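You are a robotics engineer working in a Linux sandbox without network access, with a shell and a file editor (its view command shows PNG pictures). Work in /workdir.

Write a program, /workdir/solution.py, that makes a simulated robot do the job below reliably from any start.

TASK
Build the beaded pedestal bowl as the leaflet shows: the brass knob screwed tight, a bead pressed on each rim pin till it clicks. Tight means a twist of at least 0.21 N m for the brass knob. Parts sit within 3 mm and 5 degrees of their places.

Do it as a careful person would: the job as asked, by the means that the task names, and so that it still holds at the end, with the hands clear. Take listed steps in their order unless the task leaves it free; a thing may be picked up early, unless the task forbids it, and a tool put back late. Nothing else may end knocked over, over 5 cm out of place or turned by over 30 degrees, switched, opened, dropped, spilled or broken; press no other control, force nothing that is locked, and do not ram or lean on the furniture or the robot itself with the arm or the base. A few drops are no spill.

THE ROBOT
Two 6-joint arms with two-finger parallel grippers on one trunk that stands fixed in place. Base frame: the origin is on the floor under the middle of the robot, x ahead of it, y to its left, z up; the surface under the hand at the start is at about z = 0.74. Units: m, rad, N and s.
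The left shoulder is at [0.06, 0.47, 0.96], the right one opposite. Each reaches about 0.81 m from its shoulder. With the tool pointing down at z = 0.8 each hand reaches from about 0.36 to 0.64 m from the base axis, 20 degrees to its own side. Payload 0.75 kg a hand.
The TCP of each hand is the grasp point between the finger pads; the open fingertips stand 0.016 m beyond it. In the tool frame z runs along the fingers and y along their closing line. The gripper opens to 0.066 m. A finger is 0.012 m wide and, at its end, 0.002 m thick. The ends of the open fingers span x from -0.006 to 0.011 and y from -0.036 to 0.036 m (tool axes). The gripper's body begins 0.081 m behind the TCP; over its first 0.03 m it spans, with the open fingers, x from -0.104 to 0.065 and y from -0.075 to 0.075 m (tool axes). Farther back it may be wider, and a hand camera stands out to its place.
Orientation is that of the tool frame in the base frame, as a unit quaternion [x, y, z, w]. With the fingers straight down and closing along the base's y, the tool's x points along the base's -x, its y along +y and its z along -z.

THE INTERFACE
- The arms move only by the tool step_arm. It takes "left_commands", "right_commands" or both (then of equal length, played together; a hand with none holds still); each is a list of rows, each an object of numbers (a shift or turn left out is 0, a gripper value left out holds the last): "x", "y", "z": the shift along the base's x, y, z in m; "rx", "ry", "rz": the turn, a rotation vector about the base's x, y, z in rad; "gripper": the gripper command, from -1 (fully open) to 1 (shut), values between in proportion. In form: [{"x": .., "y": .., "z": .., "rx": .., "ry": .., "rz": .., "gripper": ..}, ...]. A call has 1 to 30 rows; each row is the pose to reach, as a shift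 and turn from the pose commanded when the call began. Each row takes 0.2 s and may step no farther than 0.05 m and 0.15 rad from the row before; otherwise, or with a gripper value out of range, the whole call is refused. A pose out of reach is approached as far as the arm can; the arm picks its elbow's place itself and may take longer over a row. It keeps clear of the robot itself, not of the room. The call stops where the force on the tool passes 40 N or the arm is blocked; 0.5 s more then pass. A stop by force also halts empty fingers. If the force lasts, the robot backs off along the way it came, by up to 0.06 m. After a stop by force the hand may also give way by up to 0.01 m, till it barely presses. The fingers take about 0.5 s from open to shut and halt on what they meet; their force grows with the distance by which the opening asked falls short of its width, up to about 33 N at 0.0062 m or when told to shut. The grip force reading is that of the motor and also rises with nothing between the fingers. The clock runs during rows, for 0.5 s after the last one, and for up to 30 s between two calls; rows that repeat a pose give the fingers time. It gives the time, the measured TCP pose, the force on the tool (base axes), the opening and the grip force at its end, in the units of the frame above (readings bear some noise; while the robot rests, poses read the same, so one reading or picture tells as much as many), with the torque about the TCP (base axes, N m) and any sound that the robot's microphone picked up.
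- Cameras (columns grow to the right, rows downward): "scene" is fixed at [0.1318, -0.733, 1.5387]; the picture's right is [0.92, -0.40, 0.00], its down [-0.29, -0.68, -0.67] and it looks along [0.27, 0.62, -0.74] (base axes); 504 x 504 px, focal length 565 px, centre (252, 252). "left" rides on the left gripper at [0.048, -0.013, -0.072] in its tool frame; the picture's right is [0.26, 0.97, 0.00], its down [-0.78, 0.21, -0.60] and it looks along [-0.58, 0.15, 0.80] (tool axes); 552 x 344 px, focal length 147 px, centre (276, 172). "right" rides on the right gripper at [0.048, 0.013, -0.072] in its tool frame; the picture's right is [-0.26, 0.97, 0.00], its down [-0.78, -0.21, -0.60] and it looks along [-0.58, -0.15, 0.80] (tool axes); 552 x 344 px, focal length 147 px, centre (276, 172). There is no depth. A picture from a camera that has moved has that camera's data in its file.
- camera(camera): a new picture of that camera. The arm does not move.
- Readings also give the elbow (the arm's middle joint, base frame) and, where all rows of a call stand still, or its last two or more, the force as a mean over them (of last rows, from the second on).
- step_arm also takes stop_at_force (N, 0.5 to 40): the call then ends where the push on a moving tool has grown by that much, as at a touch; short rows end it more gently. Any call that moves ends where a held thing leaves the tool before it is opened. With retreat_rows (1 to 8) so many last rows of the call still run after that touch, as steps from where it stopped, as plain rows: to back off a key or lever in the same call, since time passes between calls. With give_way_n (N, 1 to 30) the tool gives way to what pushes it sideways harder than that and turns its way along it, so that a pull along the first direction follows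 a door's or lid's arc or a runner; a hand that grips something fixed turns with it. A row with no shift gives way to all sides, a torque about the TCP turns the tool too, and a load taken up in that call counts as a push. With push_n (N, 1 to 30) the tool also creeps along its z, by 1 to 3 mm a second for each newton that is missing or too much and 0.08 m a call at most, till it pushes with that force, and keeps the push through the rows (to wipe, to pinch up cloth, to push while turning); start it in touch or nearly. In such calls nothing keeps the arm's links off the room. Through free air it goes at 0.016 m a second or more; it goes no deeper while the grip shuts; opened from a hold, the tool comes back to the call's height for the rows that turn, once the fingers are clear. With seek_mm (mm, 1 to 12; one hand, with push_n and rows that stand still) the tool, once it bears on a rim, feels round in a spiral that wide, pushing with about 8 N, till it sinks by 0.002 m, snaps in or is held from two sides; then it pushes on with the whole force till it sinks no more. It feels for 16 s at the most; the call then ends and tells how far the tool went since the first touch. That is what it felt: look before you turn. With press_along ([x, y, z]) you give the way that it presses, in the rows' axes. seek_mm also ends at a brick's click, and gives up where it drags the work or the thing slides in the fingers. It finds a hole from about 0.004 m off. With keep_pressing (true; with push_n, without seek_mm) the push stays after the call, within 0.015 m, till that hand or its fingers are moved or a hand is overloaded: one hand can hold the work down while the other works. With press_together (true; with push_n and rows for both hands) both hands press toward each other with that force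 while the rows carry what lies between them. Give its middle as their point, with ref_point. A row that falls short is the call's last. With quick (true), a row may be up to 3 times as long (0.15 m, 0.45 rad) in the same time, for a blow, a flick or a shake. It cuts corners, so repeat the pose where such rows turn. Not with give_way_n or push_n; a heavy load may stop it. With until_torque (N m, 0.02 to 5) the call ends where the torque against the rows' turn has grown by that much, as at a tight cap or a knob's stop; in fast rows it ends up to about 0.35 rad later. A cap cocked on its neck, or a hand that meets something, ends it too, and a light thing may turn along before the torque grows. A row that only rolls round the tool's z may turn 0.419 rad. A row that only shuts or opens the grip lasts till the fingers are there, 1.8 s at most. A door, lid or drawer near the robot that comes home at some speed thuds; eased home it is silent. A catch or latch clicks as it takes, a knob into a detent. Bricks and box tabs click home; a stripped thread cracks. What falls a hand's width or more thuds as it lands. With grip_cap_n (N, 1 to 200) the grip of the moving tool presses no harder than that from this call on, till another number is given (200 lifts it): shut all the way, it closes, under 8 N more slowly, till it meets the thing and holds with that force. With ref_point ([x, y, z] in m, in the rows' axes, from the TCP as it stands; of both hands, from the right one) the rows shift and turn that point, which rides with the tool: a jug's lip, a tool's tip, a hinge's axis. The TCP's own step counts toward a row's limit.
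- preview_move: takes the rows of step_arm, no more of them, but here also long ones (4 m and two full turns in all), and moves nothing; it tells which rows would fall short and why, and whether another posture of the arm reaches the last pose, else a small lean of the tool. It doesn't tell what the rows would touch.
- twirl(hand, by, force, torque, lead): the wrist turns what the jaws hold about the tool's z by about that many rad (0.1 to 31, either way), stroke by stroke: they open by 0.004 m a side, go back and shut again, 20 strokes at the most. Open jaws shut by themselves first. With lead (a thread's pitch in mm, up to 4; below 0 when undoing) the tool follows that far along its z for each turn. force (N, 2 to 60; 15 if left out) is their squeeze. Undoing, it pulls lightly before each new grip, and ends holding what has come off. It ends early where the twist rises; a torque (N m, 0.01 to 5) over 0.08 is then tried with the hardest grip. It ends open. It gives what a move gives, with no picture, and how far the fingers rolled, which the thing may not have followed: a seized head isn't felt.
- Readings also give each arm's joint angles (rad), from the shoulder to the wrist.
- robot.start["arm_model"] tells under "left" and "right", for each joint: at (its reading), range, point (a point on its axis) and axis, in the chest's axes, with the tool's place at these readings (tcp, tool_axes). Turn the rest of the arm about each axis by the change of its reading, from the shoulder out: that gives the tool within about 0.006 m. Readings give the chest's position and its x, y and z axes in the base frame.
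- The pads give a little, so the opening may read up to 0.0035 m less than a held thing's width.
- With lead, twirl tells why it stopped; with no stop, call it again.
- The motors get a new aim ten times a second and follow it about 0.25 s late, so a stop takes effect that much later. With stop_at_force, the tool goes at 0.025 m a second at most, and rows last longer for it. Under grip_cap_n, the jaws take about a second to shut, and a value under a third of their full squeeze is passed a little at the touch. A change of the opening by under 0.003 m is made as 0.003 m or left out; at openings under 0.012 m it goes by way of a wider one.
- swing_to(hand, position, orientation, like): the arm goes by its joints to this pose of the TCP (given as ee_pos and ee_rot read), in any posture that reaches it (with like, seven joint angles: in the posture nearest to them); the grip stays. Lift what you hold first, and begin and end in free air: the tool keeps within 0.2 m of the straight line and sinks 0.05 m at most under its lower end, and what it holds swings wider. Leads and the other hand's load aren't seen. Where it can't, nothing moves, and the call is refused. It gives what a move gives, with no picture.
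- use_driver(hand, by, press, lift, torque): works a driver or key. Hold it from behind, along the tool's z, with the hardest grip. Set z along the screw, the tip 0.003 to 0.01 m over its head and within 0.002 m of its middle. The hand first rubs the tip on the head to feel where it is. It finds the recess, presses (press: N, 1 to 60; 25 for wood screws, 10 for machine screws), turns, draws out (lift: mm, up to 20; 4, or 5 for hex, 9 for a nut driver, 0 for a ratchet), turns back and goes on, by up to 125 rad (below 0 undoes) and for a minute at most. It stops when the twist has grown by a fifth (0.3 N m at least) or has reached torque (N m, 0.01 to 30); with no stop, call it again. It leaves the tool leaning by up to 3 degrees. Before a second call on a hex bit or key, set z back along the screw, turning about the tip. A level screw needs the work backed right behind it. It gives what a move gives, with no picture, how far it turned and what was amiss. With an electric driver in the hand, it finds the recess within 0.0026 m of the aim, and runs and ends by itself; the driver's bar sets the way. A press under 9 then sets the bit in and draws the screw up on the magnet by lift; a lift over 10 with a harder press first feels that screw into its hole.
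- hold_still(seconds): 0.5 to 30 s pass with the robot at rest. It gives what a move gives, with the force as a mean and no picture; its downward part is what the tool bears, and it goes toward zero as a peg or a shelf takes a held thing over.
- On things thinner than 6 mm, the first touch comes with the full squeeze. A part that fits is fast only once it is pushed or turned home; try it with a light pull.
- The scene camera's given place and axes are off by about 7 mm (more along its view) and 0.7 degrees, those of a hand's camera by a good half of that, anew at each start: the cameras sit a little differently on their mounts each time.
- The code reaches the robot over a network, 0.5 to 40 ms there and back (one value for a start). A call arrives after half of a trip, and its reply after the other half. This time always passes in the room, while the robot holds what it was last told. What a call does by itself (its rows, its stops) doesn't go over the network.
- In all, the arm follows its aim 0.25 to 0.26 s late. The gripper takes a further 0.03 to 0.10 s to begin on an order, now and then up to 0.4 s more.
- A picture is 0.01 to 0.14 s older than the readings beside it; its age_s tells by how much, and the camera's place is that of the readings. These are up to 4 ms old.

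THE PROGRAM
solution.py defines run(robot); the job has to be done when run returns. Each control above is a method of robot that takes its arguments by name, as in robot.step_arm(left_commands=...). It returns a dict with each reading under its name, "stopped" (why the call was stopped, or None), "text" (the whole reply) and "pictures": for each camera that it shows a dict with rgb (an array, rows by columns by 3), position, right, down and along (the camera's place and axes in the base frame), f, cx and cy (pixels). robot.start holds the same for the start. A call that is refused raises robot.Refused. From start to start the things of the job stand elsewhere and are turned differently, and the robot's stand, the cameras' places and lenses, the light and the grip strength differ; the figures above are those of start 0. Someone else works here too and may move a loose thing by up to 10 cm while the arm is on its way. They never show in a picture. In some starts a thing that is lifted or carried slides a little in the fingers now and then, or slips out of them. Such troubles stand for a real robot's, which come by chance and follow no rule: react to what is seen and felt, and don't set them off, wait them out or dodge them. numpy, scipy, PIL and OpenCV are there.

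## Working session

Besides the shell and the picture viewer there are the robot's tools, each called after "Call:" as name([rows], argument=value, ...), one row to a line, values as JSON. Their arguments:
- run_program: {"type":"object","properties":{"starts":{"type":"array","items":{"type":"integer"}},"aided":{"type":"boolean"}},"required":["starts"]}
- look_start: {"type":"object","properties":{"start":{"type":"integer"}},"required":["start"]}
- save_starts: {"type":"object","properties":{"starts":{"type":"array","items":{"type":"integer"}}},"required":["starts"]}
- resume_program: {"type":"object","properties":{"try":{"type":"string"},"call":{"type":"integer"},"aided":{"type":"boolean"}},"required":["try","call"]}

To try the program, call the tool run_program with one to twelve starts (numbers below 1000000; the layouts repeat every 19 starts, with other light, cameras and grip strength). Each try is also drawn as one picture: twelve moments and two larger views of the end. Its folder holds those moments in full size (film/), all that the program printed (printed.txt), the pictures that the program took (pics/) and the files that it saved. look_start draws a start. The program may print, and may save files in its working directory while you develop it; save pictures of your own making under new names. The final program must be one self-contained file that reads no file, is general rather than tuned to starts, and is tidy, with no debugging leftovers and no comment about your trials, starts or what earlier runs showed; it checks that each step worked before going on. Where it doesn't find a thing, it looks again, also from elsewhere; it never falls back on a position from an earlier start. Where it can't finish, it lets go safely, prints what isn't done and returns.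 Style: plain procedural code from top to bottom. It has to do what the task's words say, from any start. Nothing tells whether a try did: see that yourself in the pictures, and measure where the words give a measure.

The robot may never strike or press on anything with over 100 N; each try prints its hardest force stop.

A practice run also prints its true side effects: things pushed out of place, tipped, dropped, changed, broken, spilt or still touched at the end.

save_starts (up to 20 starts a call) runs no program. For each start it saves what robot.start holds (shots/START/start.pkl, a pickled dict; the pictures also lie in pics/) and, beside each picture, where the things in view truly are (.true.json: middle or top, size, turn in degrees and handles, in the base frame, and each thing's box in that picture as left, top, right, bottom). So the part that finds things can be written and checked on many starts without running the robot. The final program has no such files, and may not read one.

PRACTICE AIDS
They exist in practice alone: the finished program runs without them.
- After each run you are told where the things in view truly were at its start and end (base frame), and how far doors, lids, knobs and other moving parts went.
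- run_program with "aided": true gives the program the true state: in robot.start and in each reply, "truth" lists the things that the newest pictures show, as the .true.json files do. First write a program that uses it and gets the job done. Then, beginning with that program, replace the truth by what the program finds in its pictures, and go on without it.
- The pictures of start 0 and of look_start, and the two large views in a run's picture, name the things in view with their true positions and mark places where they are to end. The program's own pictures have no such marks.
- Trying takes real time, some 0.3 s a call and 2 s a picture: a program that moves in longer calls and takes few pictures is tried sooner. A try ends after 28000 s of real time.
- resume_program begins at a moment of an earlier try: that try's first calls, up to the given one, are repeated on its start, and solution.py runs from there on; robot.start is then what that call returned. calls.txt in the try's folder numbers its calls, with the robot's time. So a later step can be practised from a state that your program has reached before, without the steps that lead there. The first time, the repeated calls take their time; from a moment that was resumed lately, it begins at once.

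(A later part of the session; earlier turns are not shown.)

View /workdir/pics/sheet0.png

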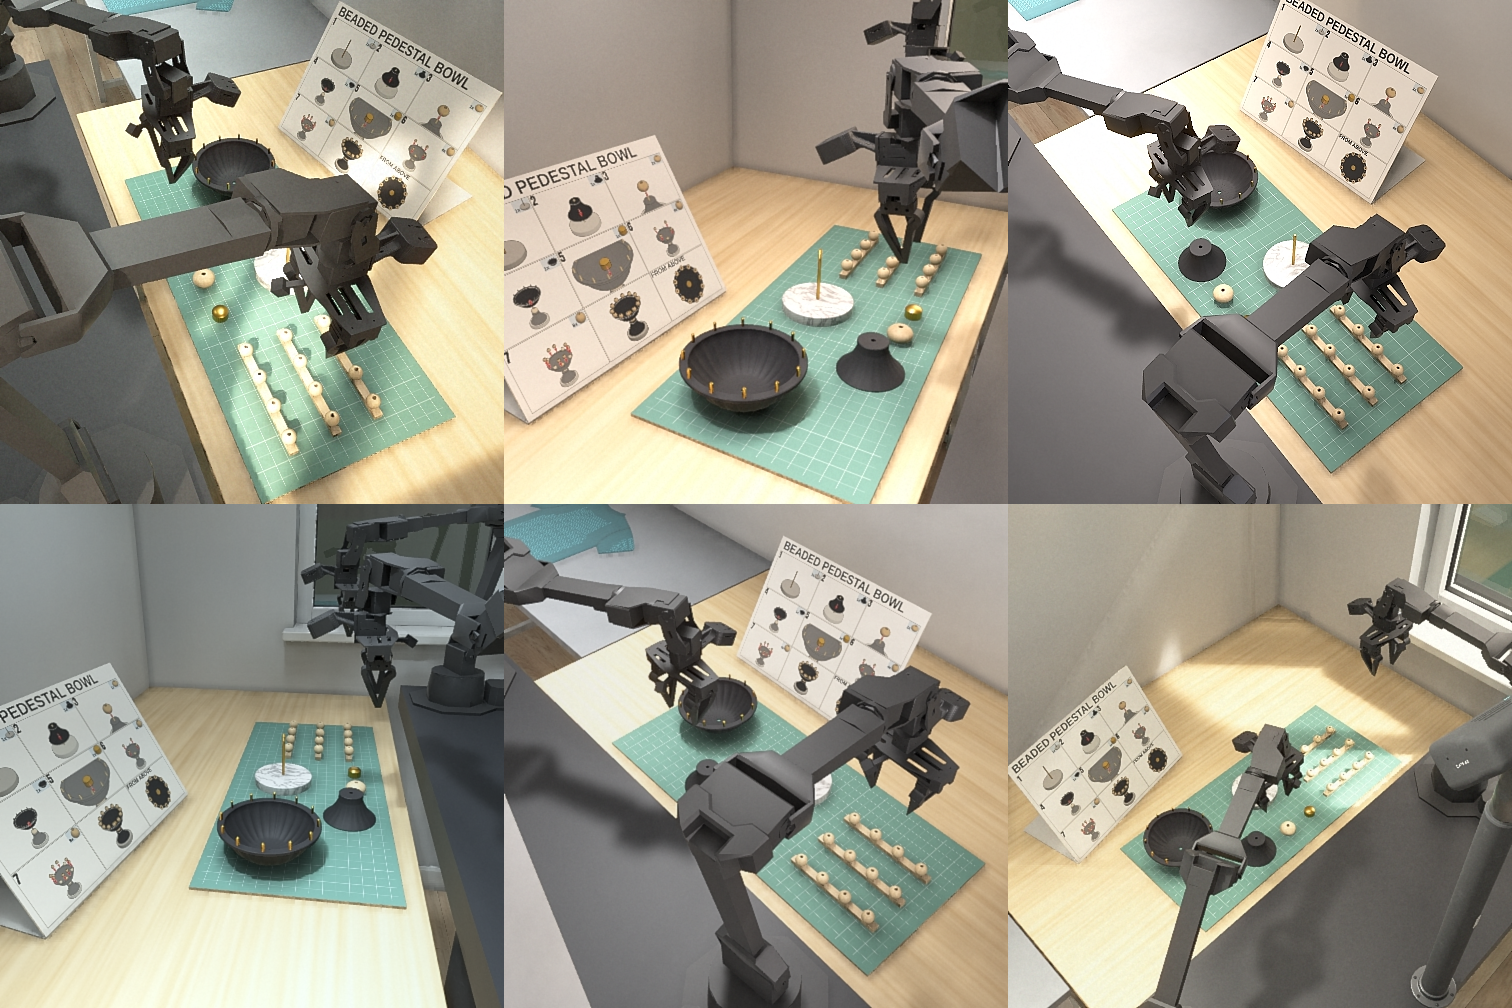

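View /workdir/pics/sheet6.png

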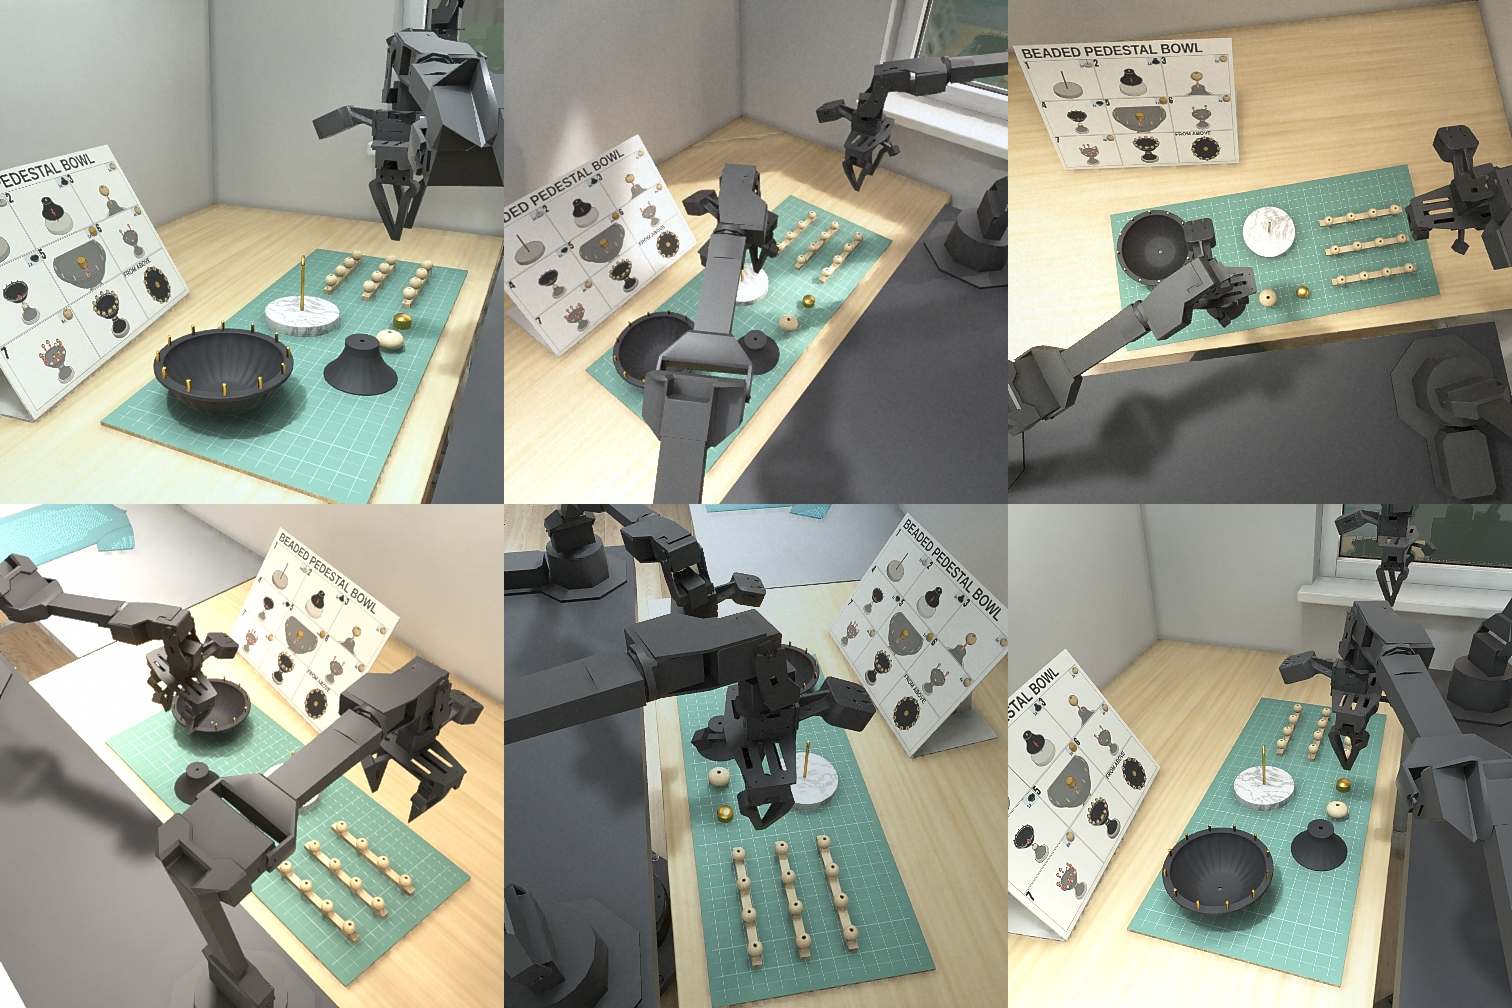

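View /workdir/pics/sheet12.png

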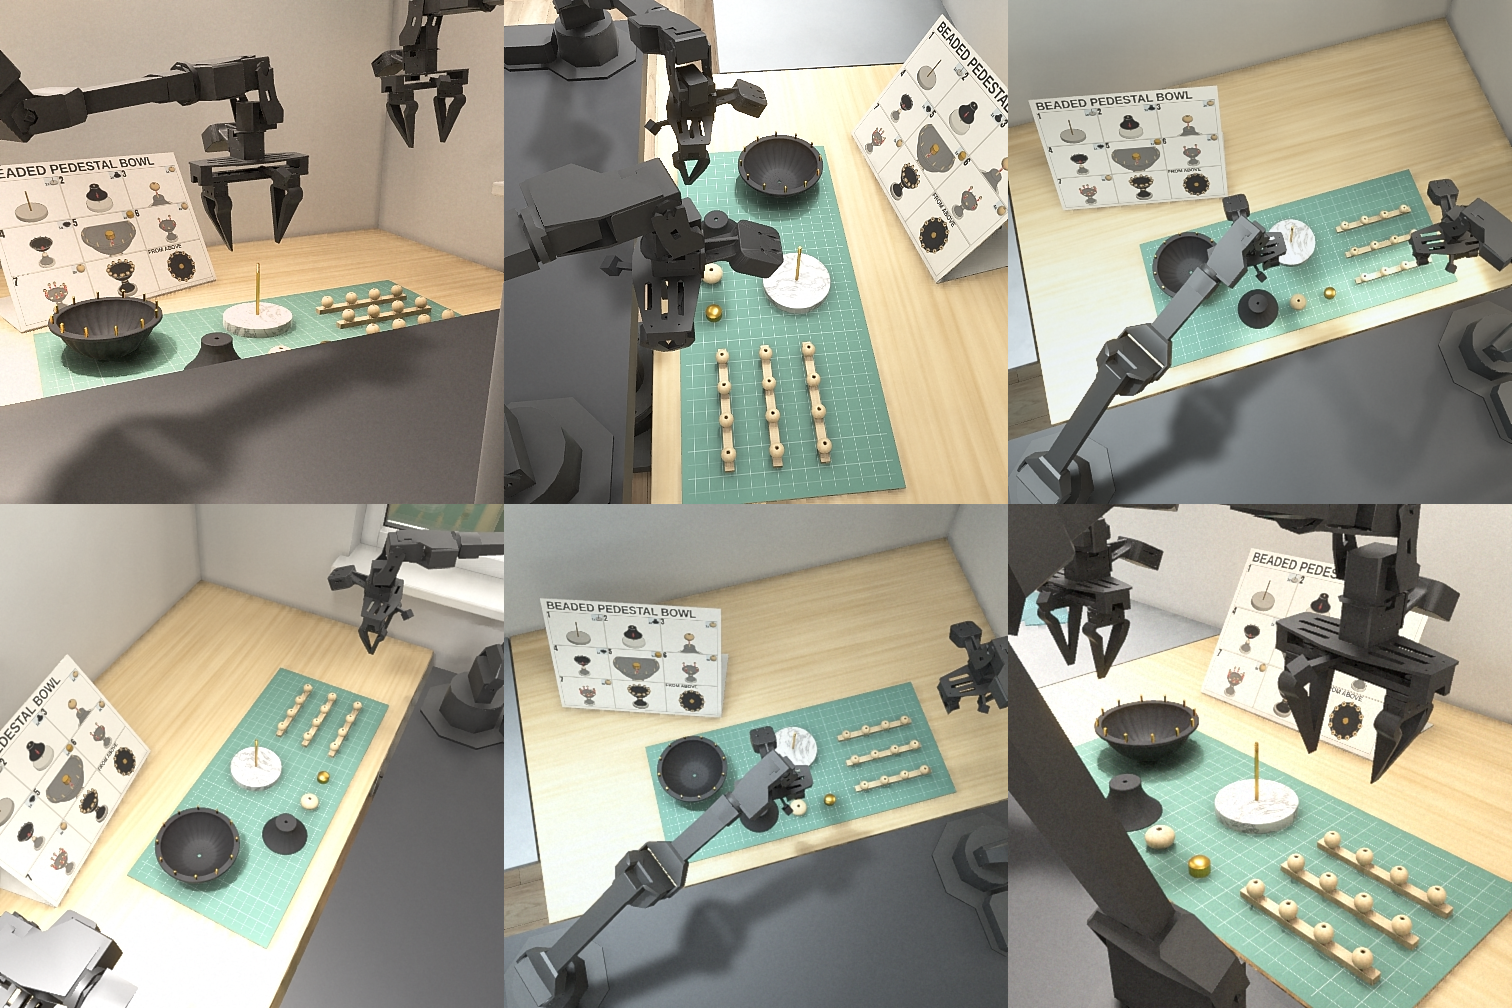

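```bash
cd /workdir; python3 -c "
from PIL import Image
a=Image.open('shots/1/pics/000_scene.png').crop((0,120,230,430)).resize((690,930),Image.LANCZOS)
b=Image.open('shots/13/pics/000_scene.png').crop((340,10,504,290)).resize((545,930),Image.LANCZOS)
W=Image.new('RGB',(690+545,930)); W.paste(a,(0,0)); W.paste(b,(690,0)); W.save('pics/leaf.png')
"; cat shots/0/pics/000_right.true.json | head -c 600; echo; python3 -c "
import pickle,numpy as np
for i in range(19):
    s=pickle.load(open(f'/workdir/shots/{i}/start.pkl','rb'))
    P=s['pictures']
    print(i,P['scene']['position'],P['scene']['f'],P['scene']['rgb'].shape[:2],P['left']['f'],P['right']['f'],s['left_ee_pos'],s['right_ee_pos'], s['chest position'])
"
```

```text
{"time_s": 0.0, "things": [{"name": "marble plinth", "centre": [0.453, -0.147, 0.801], "size": [0.12, 0.12, 0.111], "yaw": -90.0, "tilt": 0, "foot_top_z": [0.746, 0.857], "box": [387, 71, 485, 133]}, {"name": "flared foot", "centre": [0.318, -0.022, 0.772], "size": [0.098, 0.098, 0.052], "yaw": -90.0, "tilt": 0, "foot_top_z": [0.746, 0.798], "box": [500, 0, 552, 27]}, {"name": "wooden collar", "centre": [0.303, -0.117, 0.759], "size": [0.04, 0.04, 0.026], "yaw": -90.0, "tilt": 0, "foot_top_z": [0.746, 0.772], "box": [460, 0, 487, 9]}, {"name": "fluted dish", "centre": [0.453, 0.108, 0.781], "s
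0 [ 0.1318 -0.733   1.5387] 564.8 (504, 504) 147.1 147.1 [0.285, -0.0345, 0.9582] [0.3543, -0.419, 0.988] [-0.0002, 0.0, 0.9601]
1 [0.1341 0.6731 1.2708] 595.6 (504, 504) 147.1 147.1 [0.2863, -0.0183, 0.9584] [0.3764, -0.3936, 1.0506] [-0.0, 0.0001, 0.96]
2 [-0.0849 -0.7399  1.8916] 692.4 (504, 504) 147.1 147.1 [0.2846, -0.0359, 0.9586] [0.3637, -0.4104, 1.0007] [-0.0002, 0.0, 0.9601]
3 [0.3419 0.8038 1.2366] 503.0 (504, 504) 147.1 147.1 [0.2858, -0.0293, 0.9802] [0.3321, -0.4011, 1.0264] [-0.0001, -0.0, 0.9598]
4 [-0.2143 -0.8043  1.776 ] 692.4 (504, 504) 147.1 147.1 [0.2863, -0.0243, 0.9579] [0.361, -0.435, 1.0238] [0.0001, -0.0, 0.9601]
5 [-0.3858  0.634   2.1706] 692.4 (504, 504) 147.1 147.1 [0.2834, -0.0473, 0.9583] [0.317, -0.4515, 1.086] [0.0002, -0.0001, 0.96]
6 [0.1363 0.6509 1.1659] 583.8 (504, 504) 147.1 147.1 [0.2836, -0.0484, 0.9584] [0.3132, -0.4861, 1.0635] [0.0, -0.0, 0.9602]
7 [0.0193 0.3743 1.5219] 437.3 (504, 504) 147.1 147.1 [0.3513, -0.0141, 0.9575] [0.3048, -0.3495, 1.0031] [0.0001, -0.0002, 0.9599]
8 [ 0.1934 -0.1034  1.8194] 471.4 (504, 504) 147.1 147.1 [0.2827, -0.0491, 0.9576] [0.3403, -0.4181, 1.0892] [-0.0, -0.0, 0.9599]
9 [-0.1905 -0.7921  1.8016] 692.4 (504, 504) 147.1 147.1 [0.2859, -0.029, 0.9581] [0.3486, -0.4512, 1.0788] [0.0001, 0.0001, 0.96]
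10 [ 0.2595 -0.7509  1.5395] 564.9 (504, 504) 147.1 147.1 [0.2862, -0.0231, 0.9585] [0.3209, -0.3888, 1.0515] [-0.0001, -0.0001, 0.96]
11 [0.2436 0.587  1.3929] 500.3 (504, 504) 147.1 147.1 [0.2845, -0.0383, 0.958] [0.2678, -0.3706, 1.0887] [0.0002, -0.0, 0.9602]
12 [-0.3643  0.2226  1.133 ] 561.8 (504, 504) 147.1 147.1 [0.2841, -0.0457, 0.9578] [0.3661, -0.4029, 1.0679] [0.0001, 0.0, 0.9599]
13 [ 0.322  -0.7132  1.606 ] 569.5 (504, 504) 147.1 147.1 [0.2838, -0.0493, 0.9611] [0.2633, -0.3748, 1.0513] [-0.0, 0.0, 0.9601]
14 [-0.036   0.0787  2.1305] 598.1 (504, 504) 147.1 147.1 [0.3513, -0.0132, 0.9575] [0.2538, -0.382, 1.0007] [0.0001, -0.0, 0.96]
15 [0.1266 0.5222 1.728 ] 513.6 (504, 504) 147.1 147.1 [0.3952, 0.4706, 1.0335] [0.2927, -0.3723, 1.0385] [-0.0001, 0.0002, 0.96]
16 [-0.0646  0.0657  2.1281] 588.5 (504, 504) 147.1 147.1 [0.2828, -0.0525, 0.9582] [0.3402, -0.4642, 1.0758] [0.0, 0.0001, 0.9599]
17 [-0.1294 -0.7355  1.2778] 676.9 (504, 504) 147.1 147.1 [0.2872, -0.0171, 0.9859] [0.2914, -0.4251, 1.0085] [0.0, -0.0001, 0.96]
18 [ 0.3524 -0.7465  1.6282] 573.6 (504, 504) 147.1 147.1 [0.2842, -0.0432, 0.9579] [0.2681, -0.4022, 0.9835] [0.0002, 0.0002, 0.96]
```

View /workdir/pics/leaf.png

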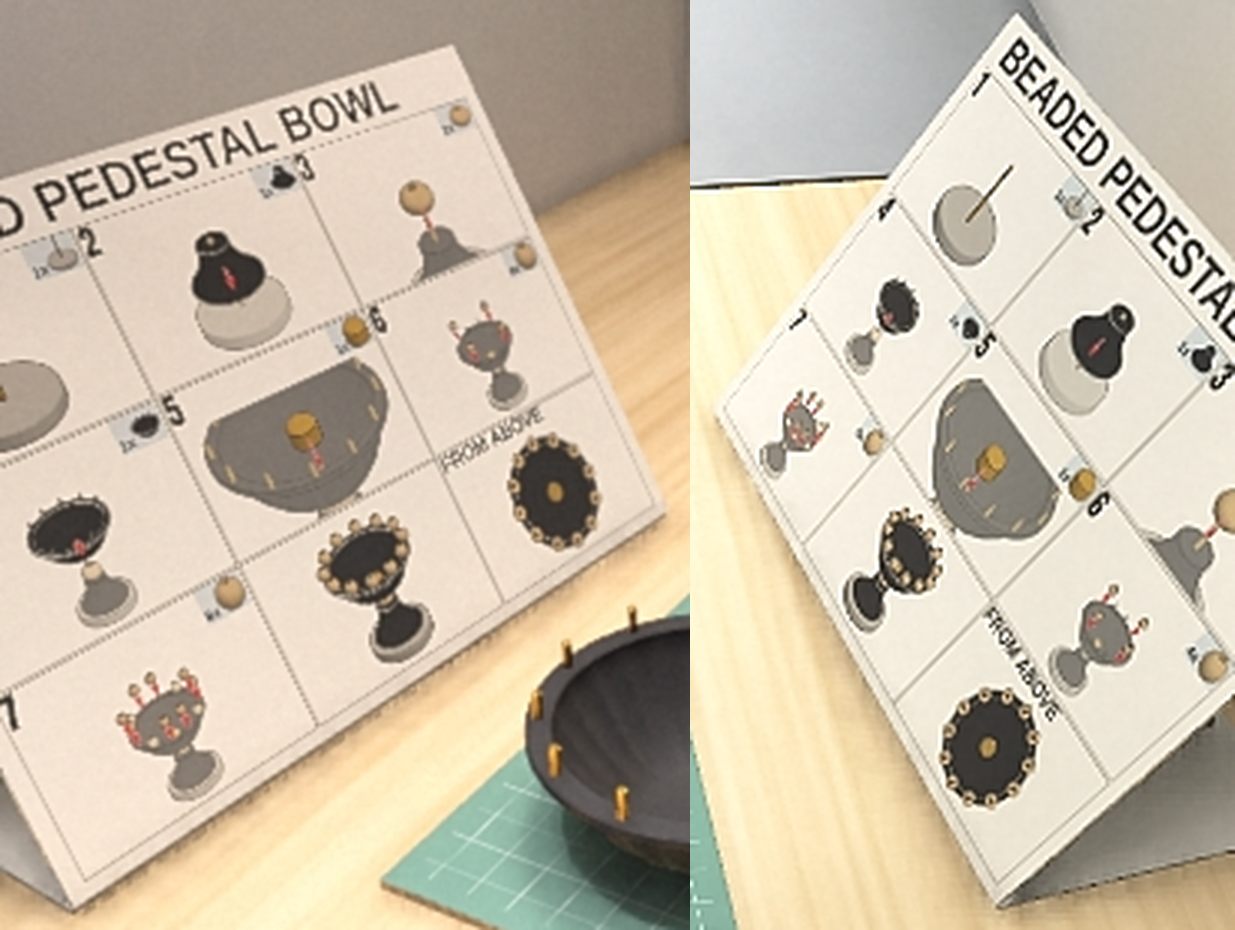

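```bash
cd /workdir; mkdir -p dev
cat > dev/base.py <<'EOF'
import time, pickle
import numpy as np
from scipy.spatial.transform import Rotation as Rot

LOG = []
def keep(tag, r):
    d = {k: v for k, v in r.items() if k != 'pictures'}
    d['tag'] = tag
    d['pictures'] = {c: dict(p) for c, p in r.get('pictures', {}).items()}
    LOG.append(d)
def dump():
    pickle.dump(LOG, open('log.pkl', 'wb'))

def tool(yaw=0.0, pitch=0.0, roll=0.0):
    down = Rot.from_quat([0, 1, 0, 0])
    return Rot.from_euler('z', yaw, degrees=True) * Rot.from_euler('y', -pitch, degrees=True) * Rot.from_euler('x', roll, degrees=True) * down

class S: pass
def pose(r, hand):
    return np.array(r[hand + '_ee_pos']), Rot.from_quat(r[hand + '_ee_rot'])

def rows_for(dp, dr, step=0.03, turn=0.12, n=None, grip=None):
    if n is None:
        n = int(max(1, np.ceil(np.linalg.norm(dp) / step), np.ceil(np.linalg.norm(dr) / turn)))
    out = []
    for i in range(1, n + 1):
        p, q = dp * i / n, dr * i / n
        row = dict(x=float(p[0]), y=float(p[1]), z=float(p[2]), rx=float(q[0]), ry=float(q[1]), rz=float(q[2]))
        if grip is not None: row['gripper'] = grip
        out.append(row)
    return out

def go(robot, hand, p, R, **kw):
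    p0, R0 = pose(S.r, hand)
    rows = rows_for(np.array(p) - p0, (R * R0.inv()).as_rotvec(), **kw)
    t = time.time()
    S.r = robot.step_arm(**{hand + '_commands': rows})
    p1, R1 = pose(S.r, hand)
    print('go', hand, np.round(p, 3), 'err mm', np.round((p1 - p) * 1000, 1), 'deg', np.round(np.degrees((R1 * R.inv()).as_rotvec()), 1), S.r['stopped'], 'F', S.r[hand + '_force'], list(S.r['pictures']), 'wall %.1f' % (time.time() - t), 't', S.r['time'])
    return S.r
EOF
cat dev/base.py > solution.py; cat >> solution.py <<'EOF'

def run(robot):
    S.r = robot.start
    keep('start', S.r)
    import os; print(os.getcwd(), os.cpu_count())
    r = go(robot, 'left', [0.40, 0.2, 1.0], tool(0, 0)); print(r['text']); keep('a', r)
    r = go(robot, 'left', [0.58, 0.12, 0.98], tool(0, 20)); keep('a', r)
    keep('leaf', robot.camera(camera='left'))
    r = go(robot, 'left', [0.63, 0.12, 0.95], tool(0, 25)); keep('a', r)
    keep('leaf', robot.camera(camera='left'))
    r = go(robot, 'left', [0.45, 0.15, 0.9], tool(0, 0)); keep('a', r)
    keep('dish', robot.camera(camera='left'))
    r = go(robot, 'left', [0.35, 0.35, 1.0], tool(0, 0)); keep('a', r)
    for p, R in [([0.40, -0.35, 0.90], tool(0, 0)), ([0.383, -0.339, 0.82], tool(0, 0)), ([0.383, -0.339, 0.82], tool(45, 0)),
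                 ([0.33, -0.2, 0.86], tool(40, 0)), ([0.303, -0.197, 0.81], tool(40, 0)), ([0.303, -0.117, 0.83], tool(50, 0)), ([0.318, -0.022, 0.86], tool(60, 0)),
                 ([0.453, -0.147, 0.92], tool(40, 0)), ([0.453, -0.147, 0.92], tool(40, 20)), ([0.42, 0.04, 0.9], tool(55, 30)), ([0.38, -0.3, 1.0], tool(0, 0))]:
        r = go(robot, 'right', p, R); keep('a', r)
        r = go(robot, 'right', p, R); keep('a', r)
        t = time.time(); keep('look', robot.camera(camera='right')); print('cam', time.time() - t)
    keep('scene', robot.camera(camera='scene'))
    dump()
EOF
```

```text
(no output)
```

Call:
run_program(starts=[1], aided=true)

```text
start 1: the program ran to its end; ended at 35 s after 42 calls; force stops 0; side effects: none; picture: runs/002_start1/film.png
truly, at the start (base frame, m): marble plinth middle [0.453, -0.147, 0.801], turned -90.0 degrees; flared foot middle [0.318, -0.022, 0.772], turned -90.0 degrees; wooden collar middle [0.303, -0.117, 0.759], turned -90.0 degrees; fluted dish middle [0.453, 0.108, 0.781], turned -90.0 degrees; brass knob middle [0.303, -0.197, 0.756], turned -90.0 degrees; rim bead middle [0.313, -0.287, 0.766], turned -90.0 degrees; rim bead middle [0.313, -0.339, 0.766], turned -90.0 degrees; rim bead middle [0.313, -0.391, 0.766], turned -90.0 degrees; rim bead middle [0.313, -0.443, 0.766], turned -90.0 degrees; rim bead middle [0.383, -0.287, 0.766], turned -90.0 degrees; rim bead middle [0.383, -0.339, 0.766], turned -90.0 degrees; rim bead middle [0.383, -0.391, 0.766], turned -90.0 degrees; rim bead middle [0.383, -0.443, 0.766], turned -90.0 degrees; rim bead middle [0.453, -0.287, 0.766], turned -90.0 degrees; rim bead middle [0.453, -0.339, 0.766], turned -90.0 degrees; rim bead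 middle [0.453, -0.391, 0.766], turned -90.0 degrees
truly, at the end (base frame, m): marble plinth middle [0.453, -0.147, 0.801], turned -90.0 degrees; flared foot middle [0.318, -0.022, 0.772], turned -90.0 degrees; wooden collar middle [0.303, -0.117, 0.759], turned -90.0 degrees; fluted dish middle [0.453, 0.108, 0.781], turned -90.0 degrees; brass knob middle [0.303, -0.197, 0.756], turned -90.0 degrees; rim bead middle [0.313, -0.287, 0.766], turned -90.0 degrees; rim bead middle [0.313, -0.339, 0.766], turned -90.0 degrees; rim bead middle [0.313, -0.391, 0.766], turned -90.0 degrees; rim bead middle [0.313, -0.443, 0.766], turned -90.0 degrees; rim bead middle [0.383, -0.287, 0.766], turned -90.0 degrees; rim bead middle [0.383, -0.339, 0.766], turned -90.0 degrees; rim bead middle [0.383, -0.391, 0.766], turned -90.0 degrees; rim bead middle [0.383, -0.443, 0.766], turned -90.0 degrees; rim bead middle [0.453, -0.287, 0.766], turned -90.0 degrees; rim bead middle [0.453, -0.339, 0.766], turned -90.0 degrees; rim bead middle [0.453, -0.391, 0.766], turned -90.0 degrees
wall 0.7 t 12.8
go right [ 0.383 -0.339  0.82 ] err mm [-1.6 -0.2 -2.1] deg [-0.1  0.1 -0.3] None F [-1.3, -1.5, 0.7] [] wall 0.4 t 13.6
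cam 0.3060150146484375
go right [ 0.383 -0.339  0.82 ] err mm [-3.   0.6 -2.4] deg [-0.1  0.7 -0.4] None F [-3.4, -0.6, 1.2] [] wall 1.0 t 15.5
go right [ 0.383 -0.339  0.82 ] err mm [-1.7  0.1 -1.7] deg [-0.3  0.6  0.5] None F [-2.4, -0.6, -0.1] [] wall 0.5 t 16.2
cam 0.43512916564941406
go right [ 0.33 -0.2   0.86] err mm [ 2.7 -3.1 -0.1] deg [-0.3 -0.6  0.3] None F [-3.5, -3.6, -0.5] [] wall 1.0 t 17.9
go right [ 0.33 -0.2   0.86] err mm [2.  0.  1.3] deg [ 0.  -0.1 -0.5] None F [-5.1, -4.6, 0.1] [] wall 0.4 t 18.6
cam 0.3446333408355713
go right [ 0.303 -0.197  0.81 ] err mm [2.1 3.3 4.8] deg [ 0.4 -0.4  0.1] None F [0.6, 1.0, 2.4] [] wall 0.6 t 19.6
go right [ 0.303 -0.197  0.81 ] err mm [-0.8 -0.1 -1.2] deg [-0.1 -0.1  0.1] None F [1.2, 1.7, 3.1] [] wall 0.5 t 20.3
cam 0.3251793384552002
go right [ 0.303 -0.117  0.83 ] err mm [-2.  -3.3 -3.8] deg [ 0.   0.3 -0.5] None F [-2.8, -4.8, 0.0] [] wall 0.7 t 21.4
go right [ 0.303 -0.117  0.83 ] err mm [ 0.9 -0.2 -0.7] deg [-0.4  0.4 -0.2] None F [-2.5, -3.9, 1.3] [] wall 0.6 t 22.2
cam 0.320127010345459
go right [ 0.318 -0.022  0.86 ] err mm [-0.4 -0.2 -1.4] deg [0.1 0.2 0.3] None F [-4.9, -7.6, -0.5] [] wall 0.8 t 23.6
go right [ 0.318 -0.022  0.86 ] err mm [0.4 1.  0.3] deg [0.1 0.2 0.3] None F [-4.8, -7.3, -0.7] [] wall 0.4 t 24.3
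cam 0.36742115020751953
go right [ 0.453 -0.147  0.92 ] err mm [ -0.1   0.2 -13.2] deg [-1.5  0.7 -0.1] None F [0.6, -0.5, -3.0] [] wall 1.2 t 26.2
go right [ 0.453 -0.147  0.92 ] err mm [-0.8  2.4 -1.8] deg [-0.2  0.2 -0. ] None F [4.6, 4.1, -2.0] [] wall 0.5 t 26.9
cam 0.40782833099365234
go right [ 0.453 -0.147  0.92 ] err mm [0.5 0.9 6.3] deg [ 0.5 -0.3  0.2] None F [6.5, 5.8, -0.3] [] wall 0.6 t 28.1
go right [ 0.453 -0.147  0.92 ] err mm [ 0.8 -0.8  3.8] deg [ 0.4 -0.6 -0.1] None F [3.5, 1.7, 0.0] [] wall 0.4 t 28.8
cam 0.3611612319946289
go right [0.42 0.04 0.9 ] err mm [-2.4 -3.4  1.6] deg [ 0.1 -0.  -0. ] None F [-5.3, -7.8, -0.5] [] wall 1.1 t 30.8
go right [0.42 0.04 0.9 ] err mm [ 0.3  0.2 -0.1] deg [ 0.2 -0.2  0. ] None F [-6.0, -7.5, -0.6] [] wall 0.4 t 31.5
cam 0.4548361301422119
go right [ 0.38 -0.3   1.  ] err mm [4.2 6.9 2.3] deg [-0.6 -0.3  0.3] None F [5.5, 3.4, -1.7] [] wall 1.5 t 34.4
go right [ 0.38 -0.3   1.  ] err mm [-1.5 -1.6 -0.1] deg [-0.5  0.5 -0.2] None F [6.5, 3.6, 1.5] [] wall 0.6 t 35.3
cam 0.3761110305786133
```

```bash
cd /workdir; ls runs/002_start1 runs/002_start1/pics | head -40; head -30 runs/002_start1/printed.txt; head -5 runs/002_start1/calls.txt
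```

```text
runs/002_start1:
calls.txt
film
film.png
log.pkl
pics
printed.txt
solution.py

runs/002_start1/pics:
000_left.json
000_left.png
000_right.json
000_right.png
000_scene.json
000_scene.png
003_left.json
003_left.png
006_left.json
006_left.png
008_left.json
008_left.png
013_right.json
013_right.png
016_right.json
016_right.png
020_right.json
020_right.png
023_right.json
023_right.png
026_right.json
026_right.png
030_right.json
030_right.png
033_right.json
033_right.png
037_right.json
037_right.png
040_right.json
040_right.png
/workdir/runs/002_start1 2
go left [0.4 0.2 1. ] err mm [ 2.5 -2.9 -1.6] deg [0.  0.7 0.3] None F [6.7, -5.6, 0.3] [] wall 1.3 t 2.4
time: 2.4
left_ee_pos: [0.4025, 0.1971, 0.9984]
left_ee_rot: [-0.003, 1.0, 0.0, -0.006]
left_force: [6.7, -5.6, 0.3]
left_wrist_torque: [-0.07, -0.21, 0.03]
left_gripper_width: 0.066
left_gripper_force: 0.1
left_joint angles: [0.668, 0.284, 0.0, 1.396, 0.009, 1.471, 0.672]
left_elbow: [0.1709, 0.3819, 1.2308]
right_ee_pos: [0.3763, -0.3934, 1.0506]
right_ee_rot: [-0.001, 1.0, -0.003, -0.006]
right_force: [1.0, 0.4, -0.6]
right_wrist_torque: [-0.07, 0.02, 0.03]
right_gripper_width: 0.066
right_gripper_force: 0.0
right_joint angles: [0.239, -0.101, 0.0, 1.719, -0.002, 1.538, 0.237]
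right_elbow: [0.0882, -0.4631, 1.2638]
left joints allow a turn about the tool's z of: [3.665, -2.269]
chest position: [-0.0, 0.0001, 0.96]
chest axes: [[1.0, 0.0, 0.0], [0.0, 1.0, 0.0], [0.0, 0.0, 1.0]]
go left [0.58 0.12 0.98] err mm [-4.3  1.   2.2] deg [-0.5 -0.2 -1. ] None F [-9.2, 6.6, -3.1] [] wall 1.0 t 4.4
go left [0.63 0.12 0.95] err mm [-45.2   2.5  26.2] deg [-0.4  4.1 -0.4] None F [-4.1, 2.5, 1.0] [] wall 0.5 t 5.1
go left [0.45 0.15 0.9 ] err mm [ 1.9  3.5 -6.8] deg [0.9 0.3 0. ] None F [8.2, -6.7, -0.8] [] wall 1.0 t 7.0
go left [0.35 0.35 1.  ] err mm [ 1.7 -5.2 10.6] deg [-0.9 -0.7  0.1] None F [4.2, -2.3, 0.8] [] wall 1.2 t 9.3
go right [ 0.4  -0.35  0.9 ] err mm [ 0.3 -1.3  4.8] deg [ 0.  -0.3  0.1] None F [1.3, -0.2, 1.9] [] wall 0.9 t 11.0
go right [ 0.4  -0.35  0.9 ] err mm [ 0.5 -0.6 -0.7] deg [ 0.  -0.2  0. ] None F [0.8, -0.2, 2.7] [] wall 0.6 t 11.7
cam 0.3355135917663574
go right [ 0.383 -0.339  0.82 ] err mm [-0.5  0.5  0.6] deg [ 0.1 -0.3  0.1] None F [1.2, -0.3, 2.3] [] wall 0.7 t 12.8
1 2.4 s step_arm
2 4.4 s step_arm
3 4.4 s camera
4 5.1 s step_arm
5 5.1 s camera
```

```bash
cd /workdir; cat > dev/view.py <<'EOF'
import pickle, sys, numpy as np, cv2
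def load(run): return pickle.load(open(f'/workdir/runs/{run}/log.pkl','rb'))
def sheet(ims, cols, out, scale=1.0):
    ims=[cv2.resize(i,None,fx=scale,fy=scale,interpolation=cv2.INTER_CUBIC) if scale!=1 else i for i in ims]
    h=max(i.shape[0] for i in ims); w=max(i.shape[1] for i in ims)
    rows=(len(ims)+cols-1)//cols
    W=np.zeros((rows*h,cols*w,3),np.uint8)
    for k,i in enumerate(ims): W[(k//cols)*h:(k//cols)*h+i.shape[0],(k%cols)*w:(k%cols)*w+i.shape[1]]=i
    cv2.imwrite('/workdir/pics/'+out,W[:,:,::-1])
EOF
python3 -c "
import sys; sys.path.insert(0,'dev')
from view import *
L=load('002_start1')
P=[(d['tag'],p) for d in L[1:] for c,p in d['pictures'].items()]
print([t for t,p in P])
sheet([p['rgb'] for t,p in P[:12]],3,'a.png')
sheet([np.ascontiguousarray(P[1][1]['rgb'][::-1,::-1])],1,'b.png',2.6)
"
```

```text
['leaf', 'leaf', 'dish', 'look', 'look', 'look', 'look', 'look', 'look', 'look', 'look', 'look', 'look', 'look', 'scene']
```

View /workdir/pics/a.png

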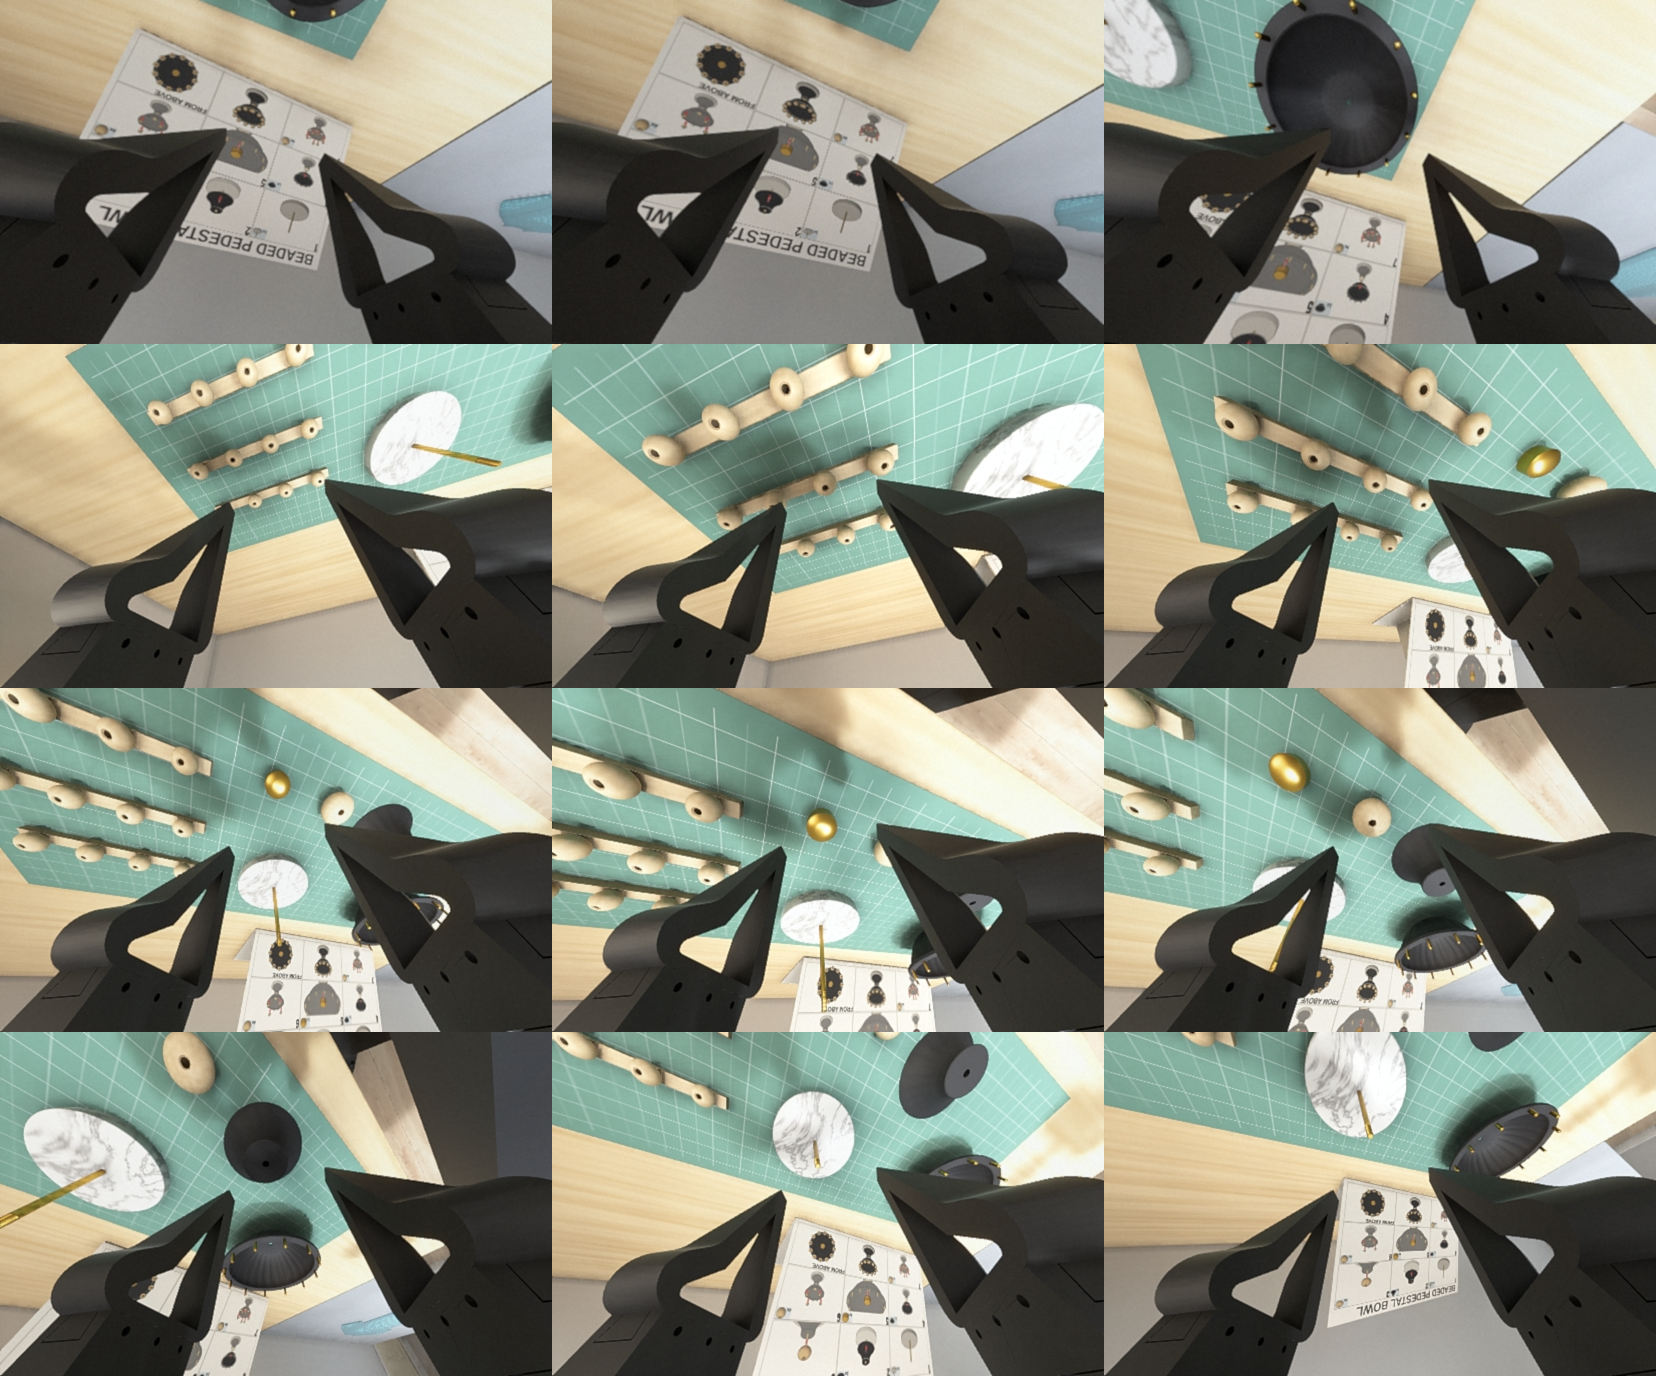

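View /workdir/pics/b.png

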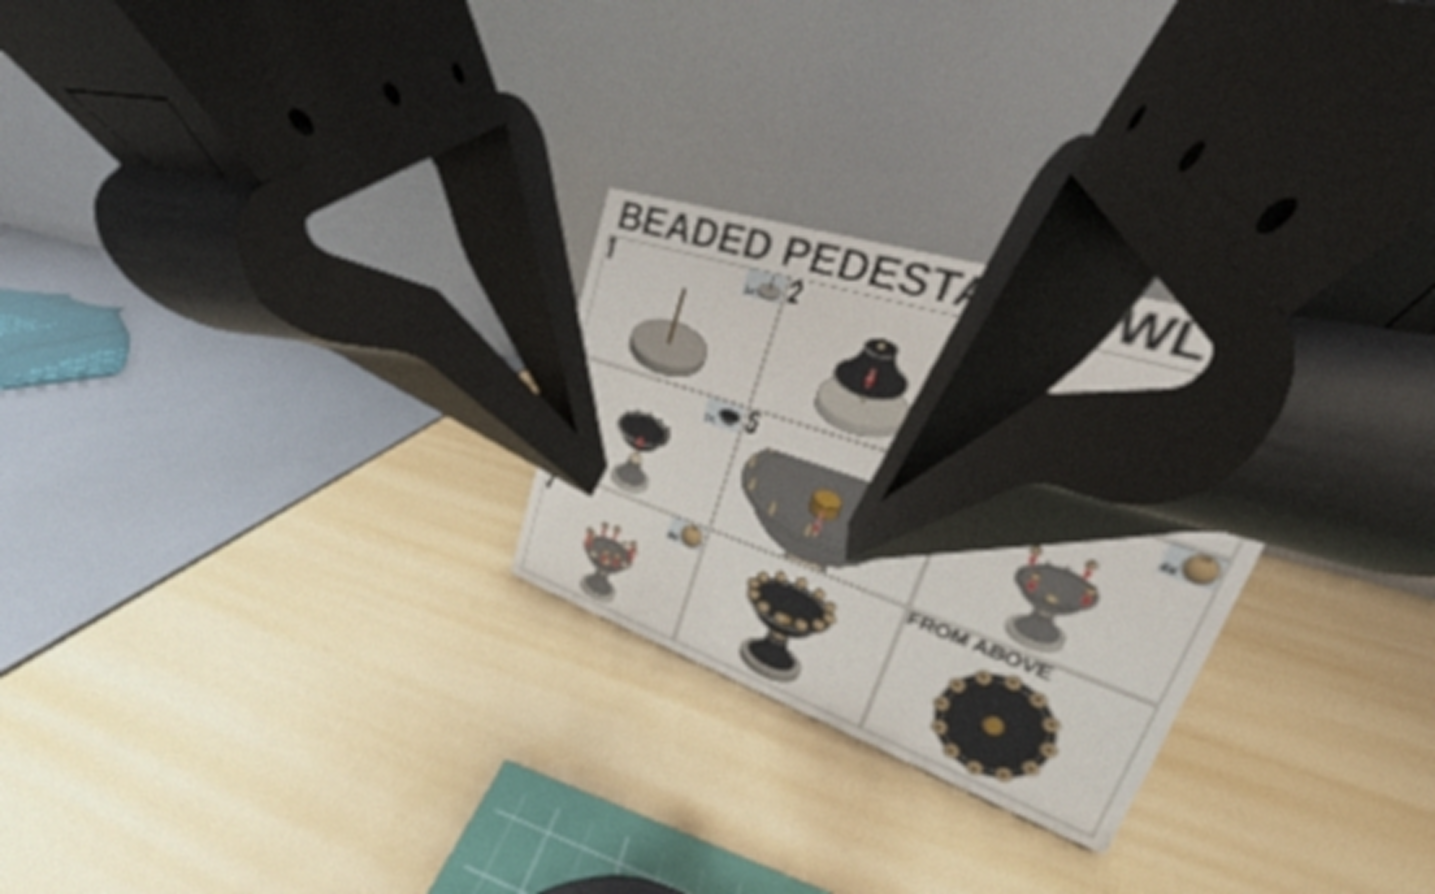

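```bash
cd /workdir; cat >> dev/view.py <<'EOF'
def cam_of(p):
    return np.array(p['position'],float), np.array([p['right'],p['down'],p['along']],float)
def topview(p, z=0.746, x=(0.22,0.62), y=(-0.55,0.25), res=0.001, pose=None):
    c,R=cam_of(p) if pose is None else pose
    X,Y=np.meshgrid(np.arange(x[1],x[0],-res),np.arange(y[1],y[0],-res),indexing='ij')
    Q=(np.stack([X,Y,np.full_like(X,z)],-1)-c)@R.T
    d=np.maximum(Q[...,2],1e-6)
    u=p['cx']+p['f']*Q[...,0]/d-0.5; v=p['cy']+p['f']*Q[...,1]/d-0.5
    return cv2.remap(p['rgb'],np.clip(u,-10,2000).astype(np.float32),np.clip(v,-10,2000).astype(np.float32),cv2.INTER_CUBIC)
EOF
python3 -c "
import sys; sys.path.insert(0,'dev')
from view import *
L=load('002_start1')
P=[p for d in L[1:] for c,p in d['pictures'].items()]
s=pickle.load(open('shots/8/start.pkl','rb'))
sheet([topview(p) for p in [P[3],P[4],P[6],P[10],P[14],s['pictures']['scene']]],2,'a.png')
"
```

```text
(no output)
```

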